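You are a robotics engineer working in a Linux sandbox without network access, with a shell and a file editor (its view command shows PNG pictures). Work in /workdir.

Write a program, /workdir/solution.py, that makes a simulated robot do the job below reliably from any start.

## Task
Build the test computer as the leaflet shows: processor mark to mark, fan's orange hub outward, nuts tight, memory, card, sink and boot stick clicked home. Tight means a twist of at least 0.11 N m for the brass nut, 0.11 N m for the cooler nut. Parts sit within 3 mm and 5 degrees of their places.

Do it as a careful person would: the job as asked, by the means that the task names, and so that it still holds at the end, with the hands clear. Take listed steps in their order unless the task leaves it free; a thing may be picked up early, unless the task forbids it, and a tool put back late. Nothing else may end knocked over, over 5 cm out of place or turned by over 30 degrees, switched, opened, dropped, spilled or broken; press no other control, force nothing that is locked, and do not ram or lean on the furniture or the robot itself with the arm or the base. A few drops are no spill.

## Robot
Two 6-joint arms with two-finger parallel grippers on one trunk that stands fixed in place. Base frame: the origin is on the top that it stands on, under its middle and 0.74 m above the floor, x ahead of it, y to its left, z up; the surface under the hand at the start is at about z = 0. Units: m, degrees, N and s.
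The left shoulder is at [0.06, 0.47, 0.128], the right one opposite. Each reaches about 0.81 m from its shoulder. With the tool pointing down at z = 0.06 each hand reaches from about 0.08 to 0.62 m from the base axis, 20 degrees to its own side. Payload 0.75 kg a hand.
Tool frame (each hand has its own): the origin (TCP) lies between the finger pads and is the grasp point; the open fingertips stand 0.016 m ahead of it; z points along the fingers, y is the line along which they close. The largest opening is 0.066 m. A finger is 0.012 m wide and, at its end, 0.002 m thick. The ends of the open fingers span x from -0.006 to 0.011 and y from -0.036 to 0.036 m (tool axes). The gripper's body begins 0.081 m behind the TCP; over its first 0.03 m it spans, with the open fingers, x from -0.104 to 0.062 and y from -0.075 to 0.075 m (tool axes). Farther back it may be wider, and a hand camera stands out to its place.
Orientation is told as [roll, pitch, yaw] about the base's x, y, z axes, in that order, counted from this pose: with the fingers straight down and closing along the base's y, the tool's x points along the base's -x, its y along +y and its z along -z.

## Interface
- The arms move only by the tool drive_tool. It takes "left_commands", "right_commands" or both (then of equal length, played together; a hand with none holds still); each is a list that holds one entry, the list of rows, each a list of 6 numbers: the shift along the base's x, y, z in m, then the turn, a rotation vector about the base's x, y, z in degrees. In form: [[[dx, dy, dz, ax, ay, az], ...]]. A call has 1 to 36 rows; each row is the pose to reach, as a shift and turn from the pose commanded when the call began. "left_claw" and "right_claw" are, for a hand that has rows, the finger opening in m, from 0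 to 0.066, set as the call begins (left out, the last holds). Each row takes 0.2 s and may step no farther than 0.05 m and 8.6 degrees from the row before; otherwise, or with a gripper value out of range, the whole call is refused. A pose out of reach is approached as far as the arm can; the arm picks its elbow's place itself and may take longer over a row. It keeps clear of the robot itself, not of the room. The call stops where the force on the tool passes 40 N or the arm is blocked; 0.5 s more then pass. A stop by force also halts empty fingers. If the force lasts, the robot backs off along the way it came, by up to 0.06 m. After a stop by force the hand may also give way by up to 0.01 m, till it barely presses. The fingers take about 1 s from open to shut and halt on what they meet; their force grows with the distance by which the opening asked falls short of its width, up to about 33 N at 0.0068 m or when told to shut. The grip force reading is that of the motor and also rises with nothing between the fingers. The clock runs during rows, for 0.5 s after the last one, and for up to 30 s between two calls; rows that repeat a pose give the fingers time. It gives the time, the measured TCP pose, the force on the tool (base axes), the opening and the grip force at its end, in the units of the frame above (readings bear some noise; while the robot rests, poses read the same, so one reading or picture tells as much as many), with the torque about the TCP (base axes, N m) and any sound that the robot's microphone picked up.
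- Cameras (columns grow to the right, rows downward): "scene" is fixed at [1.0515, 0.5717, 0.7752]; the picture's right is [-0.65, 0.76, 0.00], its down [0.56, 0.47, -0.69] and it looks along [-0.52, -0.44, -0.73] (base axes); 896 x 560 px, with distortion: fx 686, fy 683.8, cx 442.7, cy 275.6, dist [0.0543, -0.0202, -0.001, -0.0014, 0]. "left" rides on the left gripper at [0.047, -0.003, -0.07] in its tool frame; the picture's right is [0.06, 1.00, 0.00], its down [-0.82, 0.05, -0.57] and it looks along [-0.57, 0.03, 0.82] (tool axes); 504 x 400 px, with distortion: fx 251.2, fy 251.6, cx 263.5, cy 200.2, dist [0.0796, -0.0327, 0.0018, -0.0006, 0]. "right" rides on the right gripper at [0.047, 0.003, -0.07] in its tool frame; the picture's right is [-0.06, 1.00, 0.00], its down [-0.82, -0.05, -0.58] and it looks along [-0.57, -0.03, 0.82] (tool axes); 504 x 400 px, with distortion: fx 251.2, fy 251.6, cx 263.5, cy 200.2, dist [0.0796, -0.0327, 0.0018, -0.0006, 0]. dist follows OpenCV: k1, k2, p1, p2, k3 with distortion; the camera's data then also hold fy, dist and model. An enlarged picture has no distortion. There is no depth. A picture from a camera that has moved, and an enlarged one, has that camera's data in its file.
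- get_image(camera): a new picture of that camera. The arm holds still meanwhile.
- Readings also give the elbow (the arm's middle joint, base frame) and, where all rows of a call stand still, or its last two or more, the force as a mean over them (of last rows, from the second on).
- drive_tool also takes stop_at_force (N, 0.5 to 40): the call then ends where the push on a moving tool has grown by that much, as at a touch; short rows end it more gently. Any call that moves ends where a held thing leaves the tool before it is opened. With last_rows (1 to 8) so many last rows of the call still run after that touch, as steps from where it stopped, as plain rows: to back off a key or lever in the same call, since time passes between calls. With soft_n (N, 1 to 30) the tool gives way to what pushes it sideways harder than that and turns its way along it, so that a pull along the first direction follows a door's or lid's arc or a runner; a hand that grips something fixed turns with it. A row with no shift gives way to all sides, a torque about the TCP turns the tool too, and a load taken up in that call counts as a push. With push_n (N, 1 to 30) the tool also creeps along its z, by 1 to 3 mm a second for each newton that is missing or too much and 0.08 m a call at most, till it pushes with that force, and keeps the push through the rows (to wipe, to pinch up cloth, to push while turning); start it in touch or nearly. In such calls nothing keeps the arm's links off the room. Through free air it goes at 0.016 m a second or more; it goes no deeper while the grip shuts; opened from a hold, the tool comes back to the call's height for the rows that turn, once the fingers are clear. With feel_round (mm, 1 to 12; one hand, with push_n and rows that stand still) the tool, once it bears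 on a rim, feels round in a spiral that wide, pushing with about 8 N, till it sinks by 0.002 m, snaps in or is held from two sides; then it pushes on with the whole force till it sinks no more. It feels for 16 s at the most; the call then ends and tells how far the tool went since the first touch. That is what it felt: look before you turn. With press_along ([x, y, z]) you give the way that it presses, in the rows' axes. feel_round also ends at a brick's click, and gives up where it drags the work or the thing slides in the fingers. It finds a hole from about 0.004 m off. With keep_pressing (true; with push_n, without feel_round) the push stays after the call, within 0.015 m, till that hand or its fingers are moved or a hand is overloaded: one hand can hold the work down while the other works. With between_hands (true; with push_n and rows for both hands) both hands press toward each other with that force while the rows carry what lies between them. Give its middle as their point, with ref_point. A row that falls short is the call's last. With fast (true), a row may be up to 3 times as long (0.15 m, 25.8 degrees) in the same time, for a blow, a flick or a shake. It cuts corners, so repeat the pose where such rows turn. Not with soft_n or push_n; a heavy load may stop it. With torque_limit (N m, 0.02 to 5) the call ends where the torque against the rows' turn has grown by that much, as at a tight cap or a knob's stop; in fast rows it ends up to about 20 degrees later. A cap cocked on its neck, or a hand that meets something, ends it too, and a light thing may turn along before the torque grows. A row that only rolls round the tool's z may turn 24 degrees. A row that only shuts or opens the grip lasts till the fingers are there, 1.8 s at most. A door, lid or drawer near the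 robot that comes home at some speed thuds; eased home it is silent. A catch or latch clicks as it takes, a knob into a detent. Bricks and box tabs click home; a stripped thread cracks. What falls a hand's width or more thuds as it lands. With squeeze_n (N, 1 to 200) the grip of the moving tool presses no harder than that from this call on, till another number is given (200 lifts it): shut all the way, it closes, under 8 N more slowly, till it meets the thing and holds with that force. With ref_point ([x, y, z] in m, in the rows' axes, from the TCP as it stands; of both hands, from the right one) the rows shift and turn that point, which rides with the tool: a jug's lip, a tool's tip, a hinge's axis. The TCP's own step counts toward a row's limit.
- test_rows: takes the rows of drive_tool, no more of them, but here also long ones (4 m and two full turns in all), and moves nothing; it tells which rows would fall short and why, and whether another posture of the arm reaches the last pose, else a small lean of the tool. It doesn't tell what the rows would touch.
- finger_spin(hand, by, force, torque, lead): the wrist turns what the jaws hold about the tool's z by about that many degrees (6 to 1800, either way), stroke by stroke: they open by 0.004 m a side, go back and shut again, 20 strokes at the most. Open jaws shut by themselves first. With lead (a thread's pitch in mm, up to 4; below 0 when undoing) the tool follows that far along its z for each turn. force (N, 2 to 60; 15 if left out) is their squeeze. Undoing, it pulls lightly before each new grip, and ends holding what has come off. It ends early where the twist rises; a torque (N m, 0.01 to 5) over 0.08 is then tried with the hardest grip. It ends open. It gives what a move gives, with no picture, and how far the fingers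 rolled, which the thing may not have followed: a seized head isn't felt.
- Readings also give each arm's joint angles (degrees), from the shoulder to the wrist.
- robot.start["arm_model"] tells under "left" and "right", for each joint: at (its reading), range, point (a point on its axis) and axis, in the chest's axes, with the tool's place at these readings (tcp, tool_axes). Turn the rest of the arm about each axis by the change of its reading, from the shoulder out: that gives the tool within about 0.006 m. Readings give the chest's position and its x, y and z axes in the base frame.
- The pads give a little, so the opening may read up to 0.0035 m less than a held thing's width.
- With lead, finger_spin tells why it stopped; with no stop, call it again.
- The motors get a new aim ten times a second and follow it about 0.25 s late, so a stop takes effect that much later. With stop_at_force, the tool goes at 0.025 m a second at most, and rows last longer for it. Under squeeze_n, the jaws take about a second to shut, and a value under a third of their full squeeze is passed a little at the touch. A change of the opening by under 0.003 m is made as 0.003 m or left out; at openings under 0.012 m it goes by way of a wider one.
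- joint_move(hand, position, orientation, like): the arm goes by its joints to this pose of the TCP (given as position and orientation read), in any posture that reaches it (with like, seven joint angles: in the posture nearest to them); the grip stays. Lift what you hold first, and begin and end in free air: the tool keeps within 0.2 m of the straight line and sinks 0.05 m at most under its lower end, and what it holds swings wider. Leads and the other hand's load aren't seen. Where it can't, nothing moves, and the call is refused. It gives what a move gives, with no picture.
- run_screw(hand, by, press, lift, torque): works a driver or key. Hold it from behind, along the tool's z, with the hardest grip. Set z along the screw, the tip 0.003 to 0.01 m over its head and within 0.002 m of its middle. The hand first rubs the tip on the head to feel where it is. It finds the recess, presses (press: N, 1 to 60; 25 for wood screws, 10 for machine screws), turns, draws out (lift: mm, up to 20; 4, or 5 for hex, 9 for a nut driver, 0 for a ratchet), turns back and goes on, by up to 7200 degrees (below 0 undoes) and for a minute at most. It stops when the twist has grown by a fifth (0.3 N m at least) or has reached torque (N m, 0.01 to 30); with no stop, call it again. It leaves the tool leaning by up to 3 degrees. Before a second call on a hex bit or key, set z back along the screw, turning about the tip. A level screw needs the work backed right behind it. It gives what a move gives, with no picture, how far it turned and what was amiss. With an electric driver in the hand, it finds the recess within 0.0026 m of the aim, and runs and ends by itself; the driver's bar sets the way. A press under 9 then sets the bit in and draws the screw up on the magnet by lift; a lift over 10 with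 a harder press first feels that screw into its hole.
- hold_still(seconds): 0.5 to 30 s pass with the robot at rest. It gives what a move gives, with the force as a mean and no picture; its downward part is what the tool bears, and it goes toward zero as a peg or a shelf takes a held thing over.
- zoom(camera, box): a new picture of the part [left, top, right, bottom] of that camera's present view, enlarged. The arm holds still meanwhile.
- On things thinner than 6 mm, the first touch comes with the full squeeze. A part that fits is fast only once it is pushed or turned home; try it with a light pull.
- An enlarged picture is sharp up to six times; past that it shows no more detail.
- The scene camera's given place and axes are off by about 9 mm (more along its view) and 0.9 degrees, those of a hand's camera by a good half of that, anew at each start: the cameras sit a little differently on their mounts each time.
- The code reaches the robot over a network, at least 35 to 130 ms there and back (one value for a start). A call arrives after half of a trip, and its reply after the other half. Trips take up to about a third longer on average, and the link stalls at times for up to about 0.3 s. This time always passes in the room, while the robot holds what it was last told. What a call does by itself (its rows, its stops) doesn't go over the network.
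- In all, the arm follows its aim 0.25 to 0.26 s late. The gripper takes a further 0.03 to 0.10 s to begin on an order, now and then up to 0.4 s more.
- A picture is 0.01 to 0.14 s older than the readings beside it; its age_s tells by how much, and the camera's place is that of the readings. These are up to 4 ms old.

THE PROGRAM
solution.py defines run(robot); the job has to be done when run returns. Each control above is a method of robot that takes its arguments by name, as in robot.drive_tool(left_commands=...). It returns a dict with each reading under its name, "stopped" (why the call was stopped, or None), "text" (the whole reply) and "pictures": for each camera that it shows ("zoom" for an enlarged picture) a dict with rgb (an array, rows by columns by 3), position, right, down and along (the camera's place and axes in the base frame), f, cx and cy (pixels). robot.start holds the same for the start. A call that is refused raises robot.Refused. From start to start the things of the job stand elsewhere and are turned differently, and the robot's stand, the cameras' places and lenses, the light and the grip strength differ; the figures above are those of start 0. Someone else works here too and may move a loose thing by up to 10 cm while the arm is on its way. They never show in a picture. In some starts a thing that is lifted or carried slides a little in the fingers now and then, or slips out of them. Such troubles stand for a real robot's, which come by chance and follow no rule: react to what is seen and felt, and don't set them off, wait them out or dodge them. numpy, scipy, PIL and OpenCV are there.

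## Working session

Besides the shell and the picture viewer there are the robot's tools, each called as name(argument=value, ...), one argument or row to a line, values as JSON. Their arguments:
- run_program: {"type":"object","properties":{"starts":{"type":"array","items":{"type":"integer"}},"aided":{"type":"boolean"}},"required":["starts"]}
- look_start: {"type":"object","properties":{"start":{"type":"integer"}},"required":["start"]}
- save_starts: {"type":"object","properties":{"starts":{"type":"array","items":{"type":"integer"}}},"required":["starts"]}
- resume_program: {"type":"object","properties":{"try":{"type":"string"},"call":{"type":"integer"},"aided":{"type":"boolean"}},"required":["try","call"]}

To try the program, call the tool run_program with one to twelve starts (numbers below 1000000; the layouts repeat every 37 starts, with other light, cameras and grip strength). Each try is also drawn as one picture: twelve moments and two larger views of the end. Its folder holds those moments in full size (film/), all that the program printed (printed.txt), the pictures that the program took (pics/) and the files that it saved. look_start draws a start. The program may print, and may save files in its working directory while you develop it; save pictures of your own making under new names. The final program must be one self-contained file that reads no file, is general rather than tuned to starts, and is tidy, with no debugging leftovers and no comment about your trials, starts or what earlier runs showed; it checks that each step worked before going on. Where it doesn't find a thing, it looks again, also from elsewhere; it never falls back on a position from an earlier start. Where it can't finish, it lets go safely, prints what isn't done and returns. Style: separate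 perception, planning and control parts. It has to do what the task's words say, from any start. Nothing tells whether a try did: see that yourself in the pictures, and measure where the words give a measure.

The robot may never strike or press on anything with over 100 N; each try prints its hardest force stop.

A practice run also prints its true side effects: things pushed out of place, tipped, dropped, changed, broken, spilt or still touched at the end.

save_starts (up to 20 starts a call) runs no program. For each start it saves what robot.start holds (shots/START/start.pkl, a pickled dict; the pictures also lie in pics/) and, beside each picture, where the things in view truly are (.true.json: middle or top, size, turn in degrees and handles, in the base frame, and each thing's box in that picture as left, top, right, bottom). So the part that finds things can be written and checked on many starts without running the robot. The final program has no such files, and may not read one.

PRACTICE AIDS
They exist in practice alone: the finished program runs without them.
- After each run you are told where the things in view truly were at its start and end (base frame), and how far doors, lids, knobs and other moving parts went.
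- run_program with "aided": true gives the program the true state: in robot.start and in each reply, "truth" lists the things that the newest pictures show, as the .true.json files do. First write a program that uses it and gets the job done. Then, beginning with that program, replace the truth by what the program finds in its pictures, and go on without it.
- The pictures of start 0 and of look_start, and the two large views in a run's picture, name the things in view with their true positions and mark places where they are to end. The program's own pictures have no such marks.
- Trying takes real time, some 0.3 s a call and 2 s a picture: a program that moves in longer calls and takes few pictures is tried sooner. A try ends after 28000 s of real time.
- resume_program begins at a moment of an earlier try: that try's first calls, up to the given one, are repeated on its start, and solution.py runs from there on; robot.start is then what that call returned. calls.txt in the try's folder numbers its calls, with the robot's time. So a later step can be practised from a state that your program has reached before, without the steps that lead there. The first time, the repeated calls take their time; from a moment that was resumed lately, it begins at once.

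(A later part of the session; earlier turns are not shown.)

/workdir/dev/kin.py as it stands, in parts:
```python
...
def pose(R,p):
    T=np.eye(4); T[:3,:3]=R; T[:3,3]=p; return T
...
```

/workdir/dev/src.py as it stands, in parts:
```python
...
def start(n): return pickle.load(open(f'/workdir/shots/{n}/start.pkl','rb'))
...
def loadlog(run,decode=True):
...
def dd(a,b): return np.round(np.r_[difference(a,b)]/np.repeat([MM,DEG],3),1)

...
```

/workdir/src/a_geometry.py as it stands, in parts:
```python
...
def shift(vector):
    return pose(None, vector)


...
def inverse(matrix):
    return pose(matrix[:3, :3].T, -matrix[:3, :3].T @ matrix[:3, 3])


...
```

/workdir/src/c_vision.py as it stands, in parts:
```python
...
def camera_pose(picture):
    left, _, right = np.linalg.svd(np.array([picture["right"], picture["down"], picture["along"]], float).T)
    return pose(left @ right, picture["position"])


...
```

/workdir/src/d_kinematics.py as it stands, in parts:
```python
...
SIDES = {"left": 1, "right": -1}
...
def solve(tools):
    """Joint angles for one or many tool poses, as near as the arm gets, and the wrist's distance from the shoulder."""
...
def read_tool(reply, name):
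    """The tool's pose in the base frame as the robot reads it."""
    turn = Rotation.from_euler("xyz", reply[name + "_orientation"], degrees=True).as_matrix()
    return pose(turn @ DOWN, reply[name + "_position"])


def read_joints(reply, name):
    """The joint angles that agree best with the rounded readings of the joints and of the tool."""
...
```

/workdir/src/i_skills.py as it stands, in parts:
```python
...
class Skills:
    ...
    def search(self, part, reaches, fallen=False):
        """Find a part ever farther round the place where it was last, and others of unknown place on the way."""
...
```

```bash
cd /workdir; sed -n '/===== 5/,/===== 6/p' runs/015_start49/log.txt | sed -n '/^.32[2-9]/,$p' | sed -e 's/np.True_/T/g; s/np.False_/F/g; s/  */ /g' | python -c "
import sys,re
row=[]
for l in sys.stdin:
    m=re.search(r'lower.*?\].*?\].*?\[(.*?)\]',' '+l.split('] ',1)[-1].replace('lower','lower ]',1))
    if ' lower ' in l:
        v=re.findall(r'\[(.*?)\]',l)[2].split(); row.append('('+','.join(v[:3])+')')
    else:
        if row: print('   ',' '.join(row)); row=[]
        if '#' not in l or 'board' in l: print(l.strip()[:110])
" | head -50; sed -n 1,60p src/b_models.py | head -5; grep -n "def processor" -A14 src/b_models.py; grep -n "def board" -A48 src/b_models.py
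```

```text
[324 369] #122 right main board: ok s=0.68 n=360 z=1.3 [-0.2 -0.1 -0.4] [ 0. 0.1 -0. ]
[325 369] #124 scene main board: ok s=0.72 n=360 z=1.1 [ 0.1 0. -0.1] [0. 0. 0.]
[325 369] sight [1 1 1 1] [-0.9 0.6 6.1 -0.3 0.5 0.1]
[328 373] enter 0 1.0
    (1.,0.6,0.6) (1.,0.3,0.5) (-0.1,0.2,0.9) (-1.2,-0.1,0.8) (-0.4,0.8,0.5) (-0.1,-0.,0.7) (-0.1,-0.1,0.6) (0.2,0.8,0.7) (0.5,1.9,0.7) (-0.5,-0.6,0.8) (-0.8,-0.6,0.6) (-0.7,-0.4,0.6) (-1.,0.9,0.3) (-0.5,0.6,0.3) (0.,0.6,0.5)
[345 386] #126 right main board: ok s=0.68 n=329 z=1.6 [-0.5 0.8 0.6] [0. 0.1 0.1]
[346 386] #128 scene main board: ok s=0.70 n=355 z=1.9 [-0.7 0.2 -0.1] [0. 0. 0.]
[346 386] sight [1 1 1 1] [-0.9 -0.6 5.2 -0.1 0.1 -0.1]
[347 389] enter 1 0.27
    (0.9,0.3,2.2) (1.4,0.6,2.2) (-0.4,-0.7,0.1) (-0.6,-0.5,0.) (0.5,0.7,-0.) (0.8,1.3,-0.) (0.4,0.7,0.1) (0.2,-0.5,-0.2) (1.,0.8,-0.1) (-0.,-0.5,0.1) (-0.2,-0.6,0.1) (-0.4,-0.3,0.2) (-0.4,0.8,-0.) (0.5,0.2,0.) (0.5,-0.3,-0.)
[364 402] #130 right main board: ok s=0.70 n=329 z=1.2 [-0.5 -0. -0.3] [0. 0. 0.2]
[365 402] #132 scene main board: ok s=0.71 n=360 z=1.3 [-0.2 0.4 -0.1] [0. 0. 0.1]
[365 402] sight [1 1 1 1] [-0.2 -0.2 5.7 0. 0.5 0.1]
[368 406] enter 2 1.48
    (0.7,0.5,1.2) (0.9,0.4,1.3) (1.3,0.7,1.1) (0.9,0.1,0.3) (-0.3,-0.3,0.5) (0.1,1.,0.5) (0.3,1.,0.6) (-0.2,-0.6,0.5) (-0.3,-1.1,0.3) (1.3,0.9,0.2) (-0.2,-1.3,0.5) (-0.2,-1.4,0.4) (-0.4,-1.2,0.3) (-0.4,-0.5,0.5) (0.3,-0.8,0.2) (0.5,-0.9,0.2)
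[386 420] #134 right main board: ok s=0.70 n=326 z=1.3 [ 0.5 -0.6 -0.3] [-0. 0.1 -0.2]
[387 420] #136 scene main board: ok s=0.70 n=366 z=1.3 [ 0.2 -0.4 -0.1] [ 0. -0. -0.1]
[387 420] sight [1 1 1 1] [-0.7 0.1 6.1 -0.1 0.1 0.3]
[390 425] enter 3 0.15
    (0.1,0.7,1.7) (1.2,0.5,1.3) (1.2,0.5,1.3) (0.,-0.1,1.) (-0.8,-0.5,0.9) (0.5,1.6,0.9) (0.4,1.4,0.9) (0.1,0.4,0.9) (0.1,-0.7,0.6) (1.,1.2,0.7) (1.,1.2,0.6) (-1.1,-0.7,0.8) (-1.2,-0.7,0.7) (-1.2,-0.4,0.6) (-1.3,0.1,0.5) (-1.,0.,0.6) (0.5,-0.2,0.9)
[409 440] #138 right main board: ok s=0.67 n=341 z=1.0 [-0.3 -0.3 -0.4] [-0.1 0.1 -0.1]
[410 440] #140 scene main board: ok s=0.72 n=358 z=1.1 [ 0.2 -0.3 -0.1] [ 0. -0. -0.]
[410 440] sight [1 1 1 1] [-0.4 -0.1 4.5 -0.2 -0. 0. ]
[410 440] enter 4 0.49
    (-0.1,-0.2,1.1) (1.1,1.,1.2) (1.1,0.8,1.1) (0.2,0.3,0.9) (-0.7,-0.2,1.1) (0.5,1.4,1.2) (0.5,1.5,1.2) (-0.2,-0.1,1.1) (-0.5,-0.3,1.1) (1.3,1.5,1.1) (-0.6,-0.6,1.3) (-0.9,-0.8,1.2) (-0.8,-0.5,1.1) (-0.9,0.1,1.1) (-0.7,-0.1,1.) (0.1,-0.6,1.)
[428 456] #142 right main board: ok s=0.70 n=338 z=3.3 [-1.3 -0.5 -1.6] [-0. 0.1 0.1]
[429 456] #144 scene main board: ok s=0.72 n=368 z=0.9 [-0.3 0.1 -0. ] [ 0. -0. -0.]
[429 456] sight [1 1 1 1] [ 1.1 1.2 8.6 0.7 0.6 -0.3]
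[432 460] enter 5 0.66
    (0.5,-0.3,2.6) (1.2,0.1,2.7) (2.1,0.6,2.6) (0.4,-0.4,2.7) (0.4,-0.4,2.6) (1.,1.8,2.6) (1.1,2.1,2.4) (0.3,-0.7,2.6) (0.3,-0.7,2.4) (2.5,1.8,2.5) (0.1,-0.7,2.6) (0.,-0.8,2.5) (0.1,-0.5,2.2) (0.1,0.1,2.4) (0.1,1.,2.2) (0.7,-0.5,2.2)
processor: the processor doesn't go into its place
[448 473] TROUBLE Trouble("the processor doesn't go into its place")
[449 474] ROUTE processor [('r', 0, 38), ('r', 4, 38)] False
[451 475] #146 right main board: ok s=0.71 n=292 z=1.8 [0.4 0.2 1.1] [ 0.1 -0. -0.1]
[452 475] #148 scene main board: ok s=0.72 n=370 z=0.8 [ 0.2 -0.1 -0. ] [ 0. 0. -0.1]
[452 475] sight [1 1 1 1] [ 1. -1.2 16.1 0.2 0.2 0.3]
[455 478] #150 right main board: ok s=0.67 n=347 z=1.0 [0.4 0. 0.1] [-0. 0.1 0. ]
[456 478] #152 scene main board: ok s=0.68 n=370 z=1.6 [-0.4 -0.1 -0. ] [ 0. -0. -0.]
[456 478] sight [1 1 1 1] [-1.4 0.1 3.9 -0.1 0.5 0.6]
[458 480] enter 0 0.37
    (0.2,0.4,1.3) (1.,0.9,0.7) (-0.3,0.4,0.6) (-0.6,0.3,0.7) (-0.6,0.6,0.5) (-0.3,1.,0.9) (-0.2,0.6,0.9) (-0.3,0.5,0.8) (-0.3,0.5,0.7) (0.4,1.2,0.5) (0.3,1.2,0.6)
[473 492] #154 right main board: ok s=0.70 n=389 z=1.5 [0. 1. 0.3] [ 0. -0. 0.2]
[474 492] #156 scene main board: ok s=0.71 n=387 z=1.9 [-0.2 0.7 -0. ] [0. 0. 0.1]
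[474 492] REVIEW processor [T, T] True 0.0 0.75 [0.5 0.3 0.6 0. 0.5 0.1]
[474 492] ===== 6 contact frame
# ======================================================================================
# Models of the kit and of the hand (millimetres; x ahead, y left, z up as they stand in the trays)
# ======================================================================================

BLUE, DARK_BLUE, TEAL, GREEN = (50, 125, 190), (65, 100, 160), (40, 150, 150), (60, 125, 85)
127:def processor():
128-    return Shape([box(about(0, 18.8), about(0, 18.8), (0, 1.25), GREEN),
129-                  box(about(0, 16.45), about(0, 16.45), (1.25, 4.65), PALE),
130-                  patch([(15.9, -15.9), (3, -15.9), (15.9, -3)], 4.65, YELLOW)])
131-
132-
133-def contact_frame():
134-    return Shape(walls(about(0, 28), about(0, 28), (0, 6.5), 5.45, RED))
135-
136-
137-def cooler():
138-    solids = [box((-40, 40), (-20, 20), (30, 105.5), (120, 120, 120)), box((-40, 40), (-20, 20), (105.5, 106.1), PALE),
139-              box(about(0, 17.8), about(0, 17.8), (0, 8), COPPER), box((-20, 20), (-14, 14), (8, 30), COPPER, False),
140-              box((-9.1, 9.1), (-61, 61), (8, 11), PALE)]
141-    for side in (1, -1):
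90:def board():
91-    solids = [box((-95.4, 95.8), (-114.8, 114.8), (-1.6, 0), DARK_BLUE), box((-92, 94), (-90, 90), (-0.1, 0.01), BLUE),
92-              spot(-80, -100, 2.4, 0, HOLE), spot(82, 100, 2.4, 0, HOLE),
93-              patch([(43.8, -40.2), (60.2, -40.2), (60.2, -23.9)], 0, YELLOW),
94-              box((-58, -48), (-64.2, -30.2), (0, 8.3), WHITE), box((-34.5, 45), (90, 113.6), (0, 31), (160, 160, 160)),
95-              box(about(20, 19), about(0, 19), (0, 2.7), (80, 80, 82)), box(about(20, 16), about(0, 16), (0, 2.75), BRASS),
96-              box(about(79, 10), about(45, 15), (0, 1.15), (90, 90, 92))]
97-    solids += [spot(x, y, 2.85, 0.02, BLACK, 1.4) for x, y in ((-81.3, -82.9), (-81.3, 82.9), (84.2, 82.9))]
98-    solids += [box(about(-28, 4), about(11 * index, 4), (0, 4.4), (70, 70, 72)) for index in range(-3, 4)]
99-    solids += [rod((12 + 11 * index, 82), 3.2, (0, 7.8), STEEL, sides=12) for index in range(-3, 4)]
100-    solids += brackets((20, 0), (22.25, 22.25), (11.3, 11.3), 3, 4.7, BLACK)
101-    solids += brackets((79, 45), (14.4, 20.4), (6.5, 12.5), 2.2, 5, WHITE)
102-    solids += pocket((-80, 20), (3.85, 47.7), (0, 9.3), 2.9, 1.2, WHITE)
103-    solids += pocket((83, -45.5), (4.3, 8.3), (0, 11.3), 1.8, 0.9, (150, 155, 170), (30, 40, 120))
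104-    solids += pocket((83, -5), (4.1, 12.5), (0, 10.1), 2.2, 0.9, BLACK)
105-    for centre in COOLER_STUDS:
106-        solids += [rod(centre, 4.45, (0, 15), BLACK), stud(*centre, 15, 25.3)]
107-    for index, centre in enumerate(MEMORY_SLOTS):
108-        solids += pocket(centre, (69.5, 3.6), (0, 7.2), 2.65, 1.1, BLACK if index % 2 else WHITE)
109-        solids += [box(about(centre[0] + end, 1.8), about(centre[1], 2.9), (0, 11), WHITE) for end in (-71.2, 71.2)]
110-    return Shape(solids)
111-
112-
113-def nut(colour):
114-    return Shape([rod((0, 0), 7.87, (2.9, 12.9), colour, sides=24), rod((0, 0), 4.5, (0, 2.9), colour, exact=False),
115-                  spot(0, 0, 2.1, 12.9, tuple(0.35 * np.array(colour)))])
116-
117-
118-def coin():
119-    return Shape([rod((0, 10), 10, (-1.6, 1.6), STEEL, axis=0, sides=32)])
120-
121-
122-def sink():
123-    fins = [box((-12, 12), about(y, 0.68), (2, 17), BRASS) for y in np.linspace(-17.35, 17.35, 10)]
124-    return Shape(fins + [box((-12, 12), (-18, 18), (0, 2), BRASS)])
125-
126-
127-def processor():
128-    return Shape([box(about(0, 18.8), about(0, 18.8), (0, 1.25), GREEN),
129-                  box(about(0, 16.45), about(0, 16.45), (1.25, 4.65), PALE),
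130-                  patch([(15.9, -15.9), (3, -15.9), (15.9, -3)], 4.65, YELLOW)])
131-
132-
133-def contact_frame():
134-    return Shape(walls(about(0, 28), about(0, 28), (0, 6.5), 5.45, RED))
135-
136-
137-def cooler():
138-    solids = [box((-40, 40), (-20, 20), (30, 105.5), (120, 120, 120)), box((-40, 40), (-20, 20), (105.5, 106.1), PALE),
```

```bash
cd /workdir; sed -n 1,60p src/c_vision.py; cat src/d_kinematics.py | sed -n 1,30p; grep -n "def read_joints" -B2 -A14 src/*.py | head -50; cat > /tmp/i1.py <<'E'
from src import *
import sys
for n in (49,44,38):
    L=loadlog(f'015_start{n}',False); S=L[0][2]
    mount={h:inverse(read_tool(S,h))@camera_pose(S['pictures'][h]) for h in SIDES}
    last=S; lastname=''; out=[]
    for i,(name,k,r) in enumerate(L[1:],1):
        if name=='zoom':
            if k['camera']=='scene': continue
            p=r['pictures']['zoom']; h=k['camera']
            pos=np.array(p['position']); exp=(read_tool(last,h)@mount[h])[:3,3]
            out.append((i,lastname[:5],np.round((pos-exp)/MM,1),p.get('age_s')))
        else: last=r; lastname=name
    print(n,len(out),[k for k in p if k!='rgb'],r.keys() if 0 else '')
    for o in out:
        if np.abs(o[2]).max()>0.25: print('  ',*o)
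E
./py /tmp/i1.py
```

```text
# ======================================================================================
# Perception: pictures, drawings of the models, and fitting one to the other
# ======================================================================================

NEAR = 0.012


class View:
    """A picture without distortion and the camera that took it."""

    def __init__(self, picture, camera=None):
        self.f, self.centre = picture["f"], np.array([picture["cx"], picture["cy"]], float)
        self.rgb = np.asarray(picture["rgb"])
        if "dist" in picture:
            lens = np.array([[self.f, 0, self.centre[0]], [0, picture["fy"], self.centre[1]], [0, 0, 1]])
            self.f *= 1.04
            plain = np.array([[self.f, 0, self.centre[0]], [0, self.f, self.centre[1]], [0, 0, 1]])
            maps = cv2.initUndistortRectifyMap(lens, np.array(picture["dist"], float), None, plain,
                                               self.rgb.shape[1::-1], cv2.CV_32FC1)
            self.rgb = cv2.remap(self.rgb, *maps, cv2.INTER_CUBIC, borderMode=cv2.BORDER_REPLICATE)
        self.size = np.array(self.rgb.shape[1::-1])
        self.camera, self.pose = camera, camera_pose(picture) if camera is None else camera.pose
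        self._tones, self._gradients = {}, {}

    def project(self, points):
        local = carry(inverse(self.pose), points)
        depth = local[..., 2]
        return local[..., :2] / np.maximum(depth, 1e-4)[..., None] * self.f + self.centre, depth

    def slopes(self, pixels):
        return (pixels - self.centre) / self.f

    def rays(self, pixels):
        slopes = self.slopes(np.asarray(pixels, float))
        return np.concatenate([slopes, np.ones_like(slopes[..., :1])], axis=-1) @ self.pose[:3, :3].T

    def on_level(self, pixels, height):
        rays = self.rays(pixels)
        return self.pose[:3, 3] + rays * (height - self.pose[2, 3]) / rays[..., 2:]

    def inside(self, pixels, margin=0):
        return ((pixels >= margin) & (pixels <= self.size - 1 - margin)).all(axis=-1)

    def tones(self, blur):
        if blur not in self._tones:
            self._tones[blur] = cv2.GaussianBlur(tone(self.rgb), (0, 0), blur)
        return self._tones[blur]

    def gradients(self, blur):
        """The steps in tone across and down the picture, on the scale of the blur."""
        if blur not in self._gradients:
            self._gradients[blur] = [cv2.Sobel(self.tones(blur), cv2.CV_32F, *order, scale=2.5 * blur / 8)
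                                     for order in ((1, 0), (0, 1))]
        return self._gradients[blur]


def camera_pose(picture):
    left, _, right = np.linalg.svd(np.array([picture["right"], picture["down"], picture["along"]], float).T)
    return pose(left @ right, picture["position"])

# ======================================================================================
# The arms: waist, shoulder, elbow, forearm roll, wrist pitch and wrist roll, seen from the shoulder
# ======================================================================================

SIDES = {"left": 1, "right": -1}
SHOULDER = np.array([0.06, 0.47, 0.128])
UPPER_ARM, FOREARM, WRIST = np.array([0.05955, 0, 0.3]), 0.3, 0.1997
FULL_STRETCH = 0.601
JOINT_LOW, JOINT_HIGH = np.radians([[-170, -98, 10, -170, 14, -170], [170, 66, 170, 170, 122, 170]])
LINK_WEIGHTS = 9.81 * np.array([0.8, 0.79, 0.32, 0.41, 0.7])


@dataclass
class Posture:
    """The joints' axes and a point on each, and the poses of upper arm, forearm and tool."""
    axes: np.ndarray
    points: np.ndarray
    links: tuple

    @property
    def tool(self):
        return self.links[-1]

    def jacobian(self, centre):
        return np.c_[np.cross(self.axes, centre - self.points), self.axes].T

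    def gravity(self):
        """The torque of the links' weight about each joint."""
        elbow, wrist, along = self.points[2], self.points[3], self.axes[5]
        centres = np.array([0.7 * elbow, 0.65 * elbow + 0.35 * wrist, 0.16 * elbow + 0.84 * wrist,
src/d_kinematics.py-67-
src/d_kinematics.py-68-
src/d_kinematics.py:69:def read_joints(reply, name):
src/d_kinematics.py-70-    """The joint angles that agree best with the rounded readings of the joints and of the tool."""
src/d_kinematics.py-71-    side = SIDES[name]
src/d_kinematics.py-72-    joints = np.radians(np.delete(reply[name + "_joint angles"], 2)) * [-side, 1, 1, -side, 1, -side]
src/d_kinematics.py-73-    now = posture(joints)
src/d_kinematics.py-74-    move, turn = difference(now.tool, shift(-SHOULDER * [1, side, 1]) @ read_tool(reply, name))
src/d_kinematics.py-75-    weights = np.r_[np.full(3, 0.07 * DEG / (0.04 * MM)), np.full(3, 2.0)]
src/d_kinematics.py-76-    rows = np.r_[now.jacobian(now.tool[:3, 3]) * weights[:, None], np.eye(6)]
src/d_kinematics.py-77-    return joints + np.linalg.lstsq(rows, np.r_[np.r_[move, turn] * weights, np.zeros(6)], rcond=None)[0]
49 90 ['position', 'right', 'down', 'along', 'f', 'cx', 'cy', 'age_s'] 
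   16 drive [ 0.6  0.9 -0.3] 0.025
   17 drive [ 1.   0.6 -0. ] 0.036
   18 drive [1.1 0.4 0.2] 0.029
   19 drive [1.1 0.4 0.4] 0.045
   20 drive [1.2 0.3 0.5] 0.041
   21 drive [1.3 0.3 0.5] 0.051
   22 drive [1.4 0.2 0.6] 0.05
   23 drive [1.4 0.2 0.6] 0.036
   24 drive [1.4 0.1 0.6] 0.045
   26 drive [0.8 1.  0.2] 0.042
   29 drive [0.  0.6 0.1] 0.043
   30 drive [0.2 0.9 0.4] 0.048
   32 drive [0.5 1.4 0.4] 0.045
   37 drive [-0.4  0.6 -0.2] 0.052
   55 drive [-0.7  0.2  0.3] 0.05
   57 drive [-0.  -0.4 -0.3] 0.043
   63 drive [0.  0.1 0.5] 0.028
   65 drive [ 0.2 -0.1  0.9] 0.047
   69 joint [-0.3  0.4  0.1] 0.046
   82 drive [0.3 0.2 0.2] 0.052
   87 drive [0.9 0.1 0.3] 0.029
   95 drive [ 1.2 -0.   0.4] 0.037
   97 drive [ 0.1 -0.1  0.4] 0.048
   99 drive [0.3 0.6 0.4] 0.025
   103 joint [-0.2  0.9 -0.2] 0.028
   109 drive [-0.1  0.9 -0. ] 0.025
   112 drive [-0.7  0.4  0.2] 0.024
   115 joint [-0.8  0.5  0.1] 0.044
   125 drive [-0.2  0.5  1.5] 0.046
   129 drive [0.3 1.1 0.1] 0.05
   137 drive [0.5 1.2 0.4] 0.044
   139 drive [ 1.2 -0.1 -0.7] 0.021
   142 joint [ 1.  -0.4  0.2] 0.047
   163 joint [ 1.3 -0.4  2.5] 0.029
   186 joint [ 1.2 -0.2  3. ] 0.022
   204 joint [0.6 0.1 0.4] 0.04
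   227 joint [ 0.9 -0.4  0.2] 0.021
   249 joint [ 0.5 -0.2  0.7] 0.046
   255 drive [ 0.1  0.  -2.1] 0.037
   258 joint [ 1.  -0.2  0.4] 0.04
   286 drive [ 1.3  0.4 -0. ] 0.028
   288 drive [ 1.2 -0.1 -0.5] 0.045
   297 drive [ 0.8 -0.  -0.1] 0.044
   299 drive [ 0.6 -0.2 -0.3] 0.022
   308 drive [-0.8  0.8 -0. ] 0.04
   317 drive [-0.6  0.8  0.5] 0.046
   319 drive [-0.7  0.7 -0.1] 0.035
   324 joint [-0.8  0.5  0.6] 0.041
   345 joint [-1.   0.3 -0.3] 0.027
   364 joint [-0.8  0.7  0.2] 0.023
   386 joint [-0.6  0.3  0.5] 0.037
   409 joint [-0.4  0.7  0.9] 0.024
   428 joint [-0.4  0.6  2.9] 0.042
   451 drive [-0.4  0.3  0.1] 0.049
   455 joint [-0.5  0.8 -0. ] 0.041
   473 drive [-0.9  0.5 -0. ] 0.033
   477 drive [1.3 0.6 0. ] 0.039
   485 drive [1.1 0.8 0.1] 0.032
   493 drive [1.1 0.9 0.1] 0.046
   495 drive [0.9 0.9 0.2] 0.036
   497 drive [ 0.7  0.9 -0. ] 0.026
   499 drive [ 0.9  1.2 -0.3] 0.021
   501 drive [ 1.   0.3 -0.3] 0.037
   507 drive [ 0.5 -0.4  0.4] 0.024
   508 drive [ 0.7 -0.8  0.6] 0.051
   511 drive [ 0.3  0.1 -0.5] 0.036
   513 drive [ 1.1 -0.2  0.2] 0.045
   515 drive [ 0.9 -0.1  0.1] 0.047
   523 drive [ 0.6 -0.1  0.8] 0.023
   525 drive [ 0.9 -0.   0.5] 0.032
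   526 drive [0.8 0.1 0.5] 0.032
   528 drive [-0.5  0.9 -0.1] 0.03
   530 joint [-0.5  0.9 -0.5] 0.054
   536 drive [-0.5  0.6  0.1] 0.023
   539 drive [-0.7  0.6 -0.1] 0.025
   543 joint [-0.6  0.7  0.2] 0.031
   559 joint [-0.2  0.9  3.1] 0.05
   576 joint [-0.7  0.4  0.2] 0.047
   595 joint [-0.8  0.5 -0.1] 0.022
   605 drive [-0.5  0.4 -0.1] 0.053
   618 drive [ 0.3  0.3 -0.2] 0.053
   620 drive [0.4 0.1 0.7] 0.025
   622 drive [-0.2  0.6  0.3] 0.022
   625 joint [ 0.   0.2 -0.4] 0.044
   632 drive [-0.2  0.4  0. ] 0.032
   636 drive [-0.1  1.  -0.1] 0.031
   640 joint [-0.3  1.   0.5] 0.054
   661 drive [-0.4  0.9 -0.1] 0.037
   664 drive [-0.2  1.   0.1] 0.027
44 40 ['position', 'right', 'down', 'along', 'f', 'cx', 'cy', 'age_s'] 
   16 drive [-1.1  0.4 -0.5] 0.036
   17 drive [-0.7  0.1 -0.2] 0.022
   18 drive [-0.6 -0.   0. ] 0.028
   19 drive [-0.4  0.1 -0.2] 0.044
   20 drive [-0.3 -0.  -0.1] 0.017
   23 drive [-0.7  1.4 -0.8] 0.04
   26 drive [ 0.3  0.9 -0.1] 0.031
   28 drive [-0.6  0.3 -0.3] 0.043
   55 drive [-0.7 -0.5  0.6] 0.029
   59 drive [-0.5 -0.5 -0.4] 0.034
   68 drive [-0.9 -0.1 -0.2] 0.032
   70 drive [-0.6 -0.2 -0.2] 0.027
   75 joint [-0.3 -0.5 -0.3] 0.028
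   85 drive [-0.6 -0.4  0.9] 0.044
   90 drive [ 0.1 -0.4 -0.3] 0.014
   98 drive [ 0.3 -0.1  0.8] 0.026
   110 drive [ 0.7  1.1 -0.2] 0.044
   112 drive [ 0.4  1.7 -0.3] 0.014
   115 drive [ 0.2  0.4 -0.2] 0.021
   123 drive [ 0.1 -0.1  0.6] 0.023
   125 drive [0.7 1.5 0.5] 0.03
   127 drive [ 0.2 -0.4  0.3] 0.015
   131 joint [ 0.2 -0.5  0. ] 0.026
   137 drive [-0.1 -0.8  0.3] 0.021
   141 drive [-1.1 -0.2 -0.5] 0.031
   146 joint [-0.9 -0.4 -2.1] 0.045
   165 drive [-0.9 -0.1 -0.2] 0.039
   168 drive [-1.  -0.3 -0.4] 0.03
   192 drive [0.8 1.4 0.4] 0.024
   194 drive [ 0.3 -0.7  0.1] 0.016
   197 joint [ 0.2 -0.2  0.4] 0.04
   202 drive [-0.1 -0.6  0.2] 0.03
   206 drive [-1.1 -0.3 -0.2] 0.038
   209 joint [-1.1  0.3 -0.2] 0.036
   230 drive [-1.2 -0.1  0. ] 0.028
   234 drive [-1.  -0.5 -0.2] 0.037
38 79 ['position', 'right', 'down', 'along', 'f', 'cx', 'cy', 'age_s'] 
   16 drive [1.4 0.3 0.1] 0.026
   17 drive [ 2.3 -0.5  1. ] 0.036
   18 drive [ 2.4 -0.6  1.1] 0.043
   19 drive [ 2.4 -0.6  1.1] 0.047
   20 drive [ 2.4 -0.7  1.2] 0.055
   21 drive [ 2.5 -0.7  1.2] 0.041
   22 drive [ 2.5 -0.8  1.3] 0.024
   23 drive [ 2.6 -0.8  1.3] 0.042
   24 drive [ 2.6 -0.8  1.3] 0.048
   26 drive [ 1.9 -0.9  0.2] 0.031
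   29 drive [ 0.7 -0.6 -0.4] 0.03
   30 drive [ 1.3 -0.1  0.3] 0.029
   32 drive [ 1.4 -0.1 -0.2] 0.025
   47 drive [1.4 0.4 0. ] 0.026
   49 drive [ 1.9 -0.2  0.8] 0.036
   51 drive [ 1.5 -0.  -0.1] 0.033
   53 drive [ 1.7 -0.2  0.1] 0.05
   54 drive [ 1.9 -0.2  0.3] 0.025
   55 drive [ 1.9 -0.2  0.3] 0.033
   56 drive [ 2.  -0.2  0.3] 0.032
   58 drive [ 1.7 -1.1  0.3] 0.027
   60 drive [ 1.9 -0.   0.1] 0.036
   61 drive [1.7 0.1 0.4] 0.033
   62 drive [1.7 0.2 0.5] 0.036
   63 drive [1.7 0.2 0.6] 0.051
   65 drive [ 1.9 -1.6  0.8] 0.036
   67 drive [ 1.3 -0.2 -0. ] 0.044
   68 drive [ 1.1 -0.1 -0.2] 0.03
   71 drive [-0.2  1.2  0.1] 0.044
   89 drive [-0.4  0.9  0.9] 0.053
   92 drive [ 1.1  1.1 -0.1] 0.043
   100 drive [ 1.2  1.1 -0.1] 0.027
   102 drive [1.3 0.8 0. ] 0.025
   107 joint [ 1.1  1.  -0.5] 0.043
   117 joint [1.  0.9 0.6] 0.033
   130 drive [ 0.9  0.9 -0.2] 0.044
   139 drive [ 1.7 -0.5  0.4] 0.034
   141 drive [1.1 0.2 0.2] 0.05
   143 drive [ 1.6  0.1 -0.2] 0.044
   145 drive [1.6 0.1 0.2] 0.023
   146 drive [2.2 0.8 0.8] 0.038
   149 drive [0.9 0.3 0.1] 0.036
   151 drive [1.3 0.4 0.2] 0.026
   153 drive [1.  0.1 0.5] 0.041
   155 drive [1.7 0.2 0.5] 0.036
   157 drive [1.5 0.2 0.6] 0.025
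   163 drive [-0.  -0.4 -0.2] 0.042
   167 drive [-0.1  0.7 -0.4] 0.031
   182 drive [-0.2  1.1  0.2] 0.034
   184 drive [-0.1  0.6 -0.2] 0.042
   195 drive [-0.2 -0.1 -0.6] 0.051
   196 drive [-0.2 -0.6 -1.8] 0.051
   199 drive [-0.3  0.  -0. ] 0.048
   201 drive [-0.2 -0.3  0.1] 0.039
   203 drive [0.3 1.1 0.4] 0.043
   204 drive [-0.1  1.   0.2] 0.045
   218 drive [-0.4  0.9 -0.1] 0.051
   220 drive [-0.3  0.7 -0.5] 0.028
   227 drive [-0.   0.3 -0.2] 0.037
   229 drive [-0.3 -0.1 -0.1] 0.045
   231 drive [ 0.2 -0.3 -0.1] 0.042
   238 drive [ 0.2 -0.5  0.1] 0.05
   240 drive [0.1 1.3 0.4] 0.031
   241 drive [0.1 1.3 0.3] 0.023
   243 drive [1.5 0.1 0. ] 0.029
   248 joint [1.6 0.  0.5] 0.033
   254 drive [1.7 0.4 0.2] 0.042
   258 drive [ 0.1 -1.4 -0.1] 0.034
   262 joint [ 0.1 -1.4 -0. ] 0.033
   282 joint [ 0.4 -1.4  0.7] 0.046
   302 drive [ 1.8 -1.1 -0.1] 0.047
   308 drive [ 1.8 -0.8  0.2] 0.031
   311 drive [-0.  -1.6 -0.1] 0.053
   315 joint [ 0.1 -1.3 -0.1] 0.032
   334 drive [ 0.4 -1.1  0.2] 0.05
   337 drive [ 0.1 -1.  -0.3] 0.034
```

```bash
cd /workdir; grep -n "def read_tool" -A8 src/*.py; cat > /tmp/i2.py <<'E'
from src import *
for n in (49,):
    L=loadlog(f'015_start{n}',False); S=L[0][2]
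    print(L[16][2].keys(), L[16][2]['text'][:400]); print(L[162][2]['text'][:900])
    print({k:v for k,v in L[16][2]['pictures']['zoom'].items() if k!='rgb'}); print({k:v for k,v in S['pictures']['left'].items() if k!='rgb'}, S['left_position'],S['left_orientation'])
for n in (49,44,38,46):
    L=loadlog(f'015_start{n}',False); S=L[0][2]
    mount={h:inverse(read_tool(S,h))@camera_pose(S['pictures'][h]) for h in SIDES}
    last=S; out={h:[] for h in SIDES}
    for i,(name,k,r) in enumerate(L[1:],1):
        if name=='zoom':
            if k['camera']=='scene': continue
            h=k['camera']; T=camera_pose(r['pictures']['zoom'])@inverse(mount[h])
            out[h].append(dd(at(),inverse(read_tool(last,h))@T))
        else: last=r
    for h in out:
        a=np.array(out[h]); print(n,h,len(a),np.median(a,0),(np.percentile(a,84,0)-np.percentile(a,16,0))/2, dd(at(),mount[h]))
E
./py /tmp/i2.py
```

```text
src/d_kinematics.py:63:def read_tool(reply, name):
src/d_kinematics.py-64-    """The tool's pose in the base frame as the robot reads it."""
src/d_kinematics.py-65-    turn = Rotation.from_euler("xyz", reply[name + "_orientation"], degrees=True).as_matrix()
src/d_kinematics.py-66-    return pose(turn @ DOWN, reply[name + "_position"])
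src/d_kinematics.py-67-
src/d_kinematics.py-68-
src/d_kinematics.py-69-def read_joints(reply, name):
src/d_kinematics.py-70-    """The joint angles that agree best with the rounded readings of the joints and of the tool."""
src/d_kinematics.py-71-    side = SIDES[name]
dict_keys(['stopped', 'text', '1.03 times; it has an f, cx and cy of its own', 'pictures', 'snap']) 1.03 times; it has an f, cx and cy of its own
t: 209.4
left_position: [0.5472, 0.0464, 0.0537]
left_orientation: [0.3, 30.9, 94.7]
left_force: [-0.7, 0.3, -4.5]
left_torque: [-0.1, -0.11, -0.06]
left_opening: 0.0228
left_grip_force: 32.7
left_joint angles: [33.8, 54.6, 0.0, 40.9, 26.2, 66.7, 121.7]
left_elbow: [0.292, 0.3148, 0.2529]
right_position: [0.2853, -0.4999, 0.2714]
right_orientation: [0.2, -13.9, -1.6]
right_force: [1.4, 0.3, 0.8]
right_torque: [0.01, 0.01, -0.04]
right_opening: 0.017
right_grip_force: 0.0
right_joint angles: [-9.4, -33.4, 0.0, 113.0, 2.1, 86.6, -7.7]
right_elbow: [-0.054, -0.4509, 0.4109]
chest position: [0.0, 0.0002, 0.1279]
chest axes: [[1.0, 0.0, 0.0], [0.0, 1.0, 0.0], [0.0, 0.0, 1.0]]
{'position': array([0.49, 0.43, 0.27]), 'right': array([0.95, 0.19, 0.26]), 'down': array([ 0.03, -0.86,  0.51]), 'along': array([ 0.32, -0.48, -0.82]), 'f': 257.7, 'cx': 261.3, 'cy': 198.6, 'age_s': 0.025}
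{'position': array([0.15, 0.7 , 0.36]), 'right': array([-0.06,  1.  , -0.01]), 'down': array([0.82, 0.06, 0.56]), 'along': array([ 0.56,  0.02, -0.82]), 'f': 251.2, 'cx': 263.5, 'cy': 200.2, 'fy': 251.6, 'dist': array([ 0.08, -0.03,  0.  , -0.  ,  0.  ]), 'model': 'radial', 'age_s': 0.028} [0.1915, 0.7026, 0.2919] [-0.9, 0.6, 0.1]
49 left 46 [ 0.1 -0.6  0.   0.  -0.1  0. ] [0.69 1.08 0.34 0.1  0.05 0.05] [ 46.7  -2.6 -70.4 -28.1 -26.4  83.7]
49 right 44 [ 0.35 -0.5   0.1  -0.1   0.    0.  ] [0.46 0.41 0.32 0.05 0.05 0.05] [ 47.5   3.3 -70.4 -26.8 -28.6  90.2]
44 left 17 [-0.2 -0.3  0.   0.   0.   0. ] [0.55 0.57 0.3  0.2  0.1  0.02] [ 47.6  -1.9 -70.5 -28.1 -26.5  83.6]
44 right 23 [-0.5  0.1  0.1 -0.1  0.1  0. ] [0.45 0.45 0.22 0.05 0.05 0.  ] [ 48.1   2.8 -70.7 -27.  -28.6  90.2]
38 left 37 [ 0.7  1.6  0.2 -0.1  0.   0. ] [1.15 1.37 0.7  0.11 0.05 0.05] [ 46.6  -3.4 -70.5 -28.1 -26.5  83.7]
38 right 42 [ 0.9  -0.45  0.35  0.    0.1   0.  ] [0.55 0.6  0.32 0.1  0.05 0.05] [ 46.8   3.3 -70.8 -26.9 -28.6  90.3]
46 left 56 [ 1.5  1.2  0.2 -0.1  0.   0. ] [0.95 0.66 0.31 0.1  0.1  0.05] [ 46.1  -3.2 -70.3 -28.  -26.5  83.6]
46 right 63 [ 0.3 -1.   0.3 -0.1  0.1  0. ] [0.7  0.9  0.4  0.05 0.05 0.1 ] [ 47.    3.4 -70.8 -26.9 -28.6  90.1]
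```

```bash
cd /workdir; cat > /tmp/i3.py <<'E'
from src import *
# creep of a resting arm, from the replies to the other arm's calls
np.set_printoptions(precision=2,suppress=True,linewidth=200)
shown=0
for n in (49,44,46):
    L=loadlog(f'015_start{n}',False)
    seq=[(i,name,k,r) for i,(name,k,r) in enumerate(L) if 'left_position' in r]
    def who(name,k): return k.get('hand') or ('left' if 'left_commands' in k else 'right' if 'right_commands' in k else None)
    for j in range(2,len(seq)-4):
        h=who(*seq[j][1:3])
        if all(who(*seq[j+d][1:3])!=h for d in (1,2,3)) and shown<14:
            shown+=1
            q=[read_joints(seq[j+d][3],h)/DEG for d in (-1,0,1,2,3)]; t=[seq[j+d][3]['t']-seq[j][3]['t'] for d in (1,2,3)]
            p=[np.array(seq[j+d][3][h+'_position'])/MM for d in (0,1,2,3)]
            print(n,seq[j][0],seq[j][1][:5],h[0],'move',np.round(q[1]-q[0]),'then',np.round(t,1),q[2]-q[1],q[4]-q[2],p[1]-p[0],p[3]-p[1])
E
./py /tmp/i3.py
```

```text
49 4 joint r move [-0.  0.  0. -0. -0. -0.] then [ 7.8 20.9 28. ] [ 0.05  0.04 -0.02  0.01 -0.04  0.04] [-0.06 -0.01  0.01  0.08 -0.07 -0.05] [0.3 0.2 0. ] [0.2 0.  0. ]
49 27 drive l move [ 41. -49.  20. -24.  40. -88.] then [ 4.3  9.1 15.1] [-0.03 -0.2   0.21 -0.05 -0.1  -0.32] [ 0.07 -0.02  0.11  0.02  0.01 -0.02] [-0.6 -0.4 -0.4] [-0.4  0.3 -0.6]
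49 84 drive r move [-60. -86.  80.  13.   4. -58.] then [1.4 5.3 6.7] [0.   0.   0.06 0.01 0.02 0.  ] [-0.05 -0.06  0.2   0.01 -0.1  -0.04] [-0.2  0.1 -0.4] [-0.3 -0.1 -0.9]
49 96 drive l move [ -29.  -51.   77. -106.  -21.  112.] then [4.6 5.7 6.5] [-0.04 -0.09  0.14 -0.09 -0.04  0.01] [-0.06 -0.02  0.05 -0.02 -0.04  0.03] [-0.5  0.1 -0.1] [-0.4 -0.2 -0.2]
49 106 drive r move [ 0.  0. -0.  0.  0.  0.] then [1.4 2.8 7.1] [ 0.   -0.01  0.    0.16  0.01 -0.01] [-0.04 -0.03  0.01  0.03  0.05 -0.01] [0.1 0.  0.4] [ 0.2 -0.3  0.4]
49 110 drive l move [ 34. -30.  -9. 100.  18. -10.] then [3.9 5.7 7.3] [ 0.05 -0.1  -0.07  0.07 -0.01  0.03] [ 0.05 -0.03 -0.06 -0.    0.01  0.04] [-0.1  0.4  0.8] [0.  0.2 0.5]
49 127 drive r move [ -39.  -87.   70.  -41.   23. -115.] then [4.3 5.8 6.7] [-0.07 -0.11  0.15 -0.05  0.06 -0.13] [-0.03 -0.04  0.08 -0.01 -0.03 -0.02] [-0.9 -0.3 -0.5] [-0.2 -0.1 -0.3]
49 306 drive l move [ 50. -71.  53.  11.  12. 124.] then [4.7 6.  6.8] [ 0.22 -0.06  0.16  0.04 -0.    0.24] [ 0.   -0.02  0.05  0.   -0.02  0.  ] [-0.7  0.9 -0.7] [-0.1  0.  -0.2]
49 475 drive r move [ -45.  -76.   51.  -35.   30. -116.] then [6.6 8.  8.8] [-0.1  -0.22  0.23 -0.03  0.1  -0.08] [-0.01  0.01  0.02  0.01  0.06 -0.03] [-1.5 -0.3 -0.6] [-0.2  0.  -0.2]
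49 524 drive l move [-19. -38.  32.  -9. -38. -36.] then [6.2 7.9 9.1] [-0.04 -0.17  0.18  0.03 -0.05 -0.05] [-0.03 -0.04  0.05  0.01 -0.03 -0.02] [-0.7  0.5  0.2] [-0.3  0.   0.1]
49 533 drive r move [ 0.  0.  0. -0. -0.  0.] then [1.3 2.7 7.3] [-0.01 -0.01 -0.03  0.14  0.04 -0.04] [-0.07 -0.09 -0.01  0.12  0.02 -0.12] [-0.2  0.1  0.3] [ 0.2 -0.4  1. ]
49 537 drive l move [ 62. -31.  25.  18.  40. 136.] then [2.8 4.7 5.6] [-0.03 -0.02  0.06  0.06  0.06 -0.01] [ 0.03 -0.03  0.11  0.01 -0.05  0.02] [-0.4  0.  -0.3] [-0.2  0.1 -0.5]
49 608 drive r move [ -46.  -75.   51.  -28.   27. -121.] then [3.3 4.8 5.6] [ 0.03 -0.16  0.12 -0.06  0.12  0.01] [-0.03 -0.03  0.07 -0.01 -0.02 -0.02] [-1.1  0.1 -0.2] [-0.2 -0.1 -0.3]
49 619 drive l move [ -54.  -28.   31.   43.  -44. -158.] then [4.7 5.9 6.7] [-0.03 -0.29  0.32 -0.02 -0.2   0.01] [-0.02 -0.03  0.03  0.03 -0.   -0.05] [-1.   0.4  0.7] [-0.2  0.   0.1]
```

```bash
cd /workdir; cat > /tmp/i4.py <<'E'
from src import *
def who(name,k): return k.get('hand') or ('left' if 'left_commands' in k else 'right' if 'right_commands' in k else None)
for n in (49,44,46,38,40,42,51):
    L=loadlog(f'015_start{n}',False); S=L[0][2]
    for h in SIDES:
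        m0=inverse(read_tool(S,h))@camera_pose(S['pictures'][h]); out=[]
        for i,(name,k,r) in enumerate(L[:-1]):
            if name=='zoom' and k['camera']==h and L[i+1][0]!='zoom' and who(*L[i+1][:2])!=h and L[i-1][0]=='zoom' and L[i-2][0]=='zoom':
                out.append(dd(m0,inverse(read_tool(L[i+1][2],h))@camera_pose(r['pictures']['zoom'])))
        print(n,h,np.round(m0[:3,3]/MM,1),len(out),*[o[:3] for o in out[:5]])
for n in range(8):
    S=start(n); print(n,[np.round((inverse(read_tool(S,h))@camera_pose(S['pictures'][h]))[:3,3]/MM,1) for h in SIDES])
E
./py /tmp/i4.py
```

```text
49 left [ 46.7  -2.6 -70.4] 0
49 right [ 47.5   3.3 -70.4] 0
44 left [ 47.6  -1.9 -70.5] 0
44 right [ 48.1   2.8 -70.7] 0
46 left [ 46.1  -3.2 -70.3] 0
46 right [ 47.    3.4 -70.8] 0
38 left [ 46.6  -3.4 -70.5] 0
38 right [ 46.8   3.3 -70.8] 0
40 left [ 48.2  -1.9 -70.3] 0
40 right [ 47.8   2.2 -70.7] 0
42 left [ 47.2  -3.7 -70.3] 0
42 right [ 46.9   2.7 -70.8] 0
51 left [ 47.3  -3.7 -70.1] 0
51 right [ 46.7   2.8 -70.6] 0
0 [array([ 46.2,  -2.7, -70.4]), array([ 47.3,   3.7, -70.7])]
1 [array([ 47.4,  -3.7, -70.3]), array([ 47.1,   2.7, -70.4])]
2 [array([ 48.1,  -3.4, -70.3]), array([ 46.8,   2.5, -70.7])]
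3 [array([ 47.8,  -2.3, -70.2]), array([ 47.7,   2.8, -70.6])]
4 [array([ 47.3,  -2.3, -70.2]), array([ 47.9,   3.2, -70.5])]
5 [array([ 48.2,  -2.8, -70.5]), array([ 47.5,   2.1, -70.6])]
6 [array([ 48.1,  -2.5, -70.2]), array([ 47.6,   2.4, -70.8])]
7 [array([ 46.6,  -3.5, -70.4]), array([ 48.6,   3.3, -69.7])]
```

```bash
cd /workdir; cat > /tmp/i5.py <<'E'
from src import *
for n,idx in ((49,(142,163,186,204,227,249,345,386,409,428,559,576)),(44,(146,131,197))):
    L=loadlog(f'015_start{n}',False); S=L[0][2]
    for i in idx:
        h=L[i][1]['camera']; m=inverse(read_tool(S,h))@camera_pose(S['pictures'][h]); m[:3,3]=np.array([47.4,-2.8*SIDES[h],-70.4])*MM
        def J(T):
            return solve(shift(-SHOULDER*[1,SIDES[h],1])@T)[0]/DEG
        k=L[i-1][1]; cmd=pose(Rotation.from_euler('xyz',k['orientation'],degrees=True).as_matrix()@DOWN,k['position'])
        b=next(L[j][2] for j in range(i-2,0,-1) if 't' in L[j][2]); r=L[i-1][2]
        q0,q1,q2,c=J(read_tool(b,h)),J(read_tool(r,h)),J(camera_pose(L[i][2]['pictures']['zoom'])@inverse(m)),J(cmd)
        print(n,i,'dt',round(r['t']-b['t'],1),'moved',q1-q0,'then',q2-q1,'cmd-',c-q1)
E
./py /tmp/i5.py
```

```text
49 142 dt 1.9 moved [ 0.03  0.36  0.76 -0.15 -0.86  0.87] then [ 0.03  0.23 -0.46  0.17  0.22 -0.16] cmd- [-0.15 -0.65 -0.31 -0.24 -0.31 -0.07]
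49 163 dt 0.8 moved [-0.02 -0.67  0.14  0.3   0.57 -0.69] then [ 0.06  0.16 -0.72  0.12  0.44 -0.22] cmd- [ 0.03 -2.45 -0.88 -0.16 -0.18 -0.19]
49 186 dt 0.8 moved [ 0.01 -0.19 -0.41  0.22  1.13 -0.24] then [ 0.06 -0.16 -0.12  0.07 -0.13 -0.08] cmd- [ 0.01 -2.96 -0.17 -0.26 -0.64 -0.17]
49 204 dt 0.8 moved [-0.01 -0.9  -0.24  0.13  0.37 -0.53] then [ 0.07 -0.01  0.01  0.01  0.03  0.01] cmd- [ 0.02 -2.33 -0.4  -0.43  0.2  -0.27]
49 227 dt 0.8 moved [ 0.03 -0.47  0.18  0.13  0.51 -0.05] then [ 0.04  0.27 -0.52  0.1   0.34 -0.14] cmd- [-0.08 -2.49 -0.69 -0.34 -0.22 -0.03]
49 249 dt 0.9 moved [-0.03 -0.18 -0.38  0.35  0.52 -0.04] then [ 0.02 -0.01 -0.06  0.11  0.05 -0.01] cmd- [-0.02 -2.67 -0.41 -0.24 -0.24 -0.04]
49 345 dt 0.8 moved [ 0.08 -0.56 -0.1  -0.51  0.67  0.38] then [ 0.07 -0.03  0.09 -0.07 -0.09  0.07] cmd- [-0.17 -2.38 -0.52  0.36 -0.04  0.1 ]
49 386 dt 0.9 moved [ 0.   -0.56  0.02 -0.01  0.35  0.05] then [ 0.03  0.01 -0.11 -0.03  0.09  0.08] cmd- [-0.09 -2.28 -0.74  0.77  0.03 -0.37]
49 409 dt 0.8 moved [ 0.02 -0.32 -0.06 -0.09  0.53  0.19] then [ 0.06  0.   -0.15 -0.01 -0.03  0.12] cmd- [-0.12 -2.51 -0.63  0.47 -0.17 -0.16]
49 428 dt 0.9 moved [-0.05 -0.39 -0.17  0.49  0.37  0.34] then [ 0.08 -0.26 -0.    0.01 -0.24  0.2 ] cmd- [-0.05 -2.49 -0.51  0.31 -0.23  0.2 ]
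49 559 dt 0.9 moved [ 0.01 -0.53 -0.18 -0.43  0.81  0.97] then [ 0.1  -0.27  0.   -0.02 -0.45  0.14] cmd- [ 0.06 -2.64 -0.49  0.19 -0.55  0.15]
49 576 dt 0.8 moved [ 0.02 -0.82 -0.11 -0.06  0.01  0.38] then [ 0.05  0.   -0.07 -0.05  0.02  0.12] cmd- [ 0.04 -2.36 -0.58  0.28 -0.01  0.39]
44 146 dt 0.8 moved [-0.07  0.13 -0.02 -0.54 -0.3   0.68] then [ 0.05  0.08  0.19 -0.21 -0.06  0.27] cmd- [-0.03 -0.3  -0.46 -0.03  0.06  0.28]
44 131 dt 0.8 moved [ 0.21  0.04 -0.14  0.01  0.14  0.01] then [ 0.   -0.05  0.07 -0.08 -0.18  0.02] cmd- [ 0.41 -1.2  -0.49 -0.71 -0.15  0.39]
44 197 dt 0.8 moved [ 0.22 -0.19  0.04 -0.09  0.16  0.06] then [ 0.04 -0.01 -0.05 -0.07 -0.09  0.08] cmd- [ 0.28 -1.72 -0.77 -0.23 -0.29 -0.25]
```

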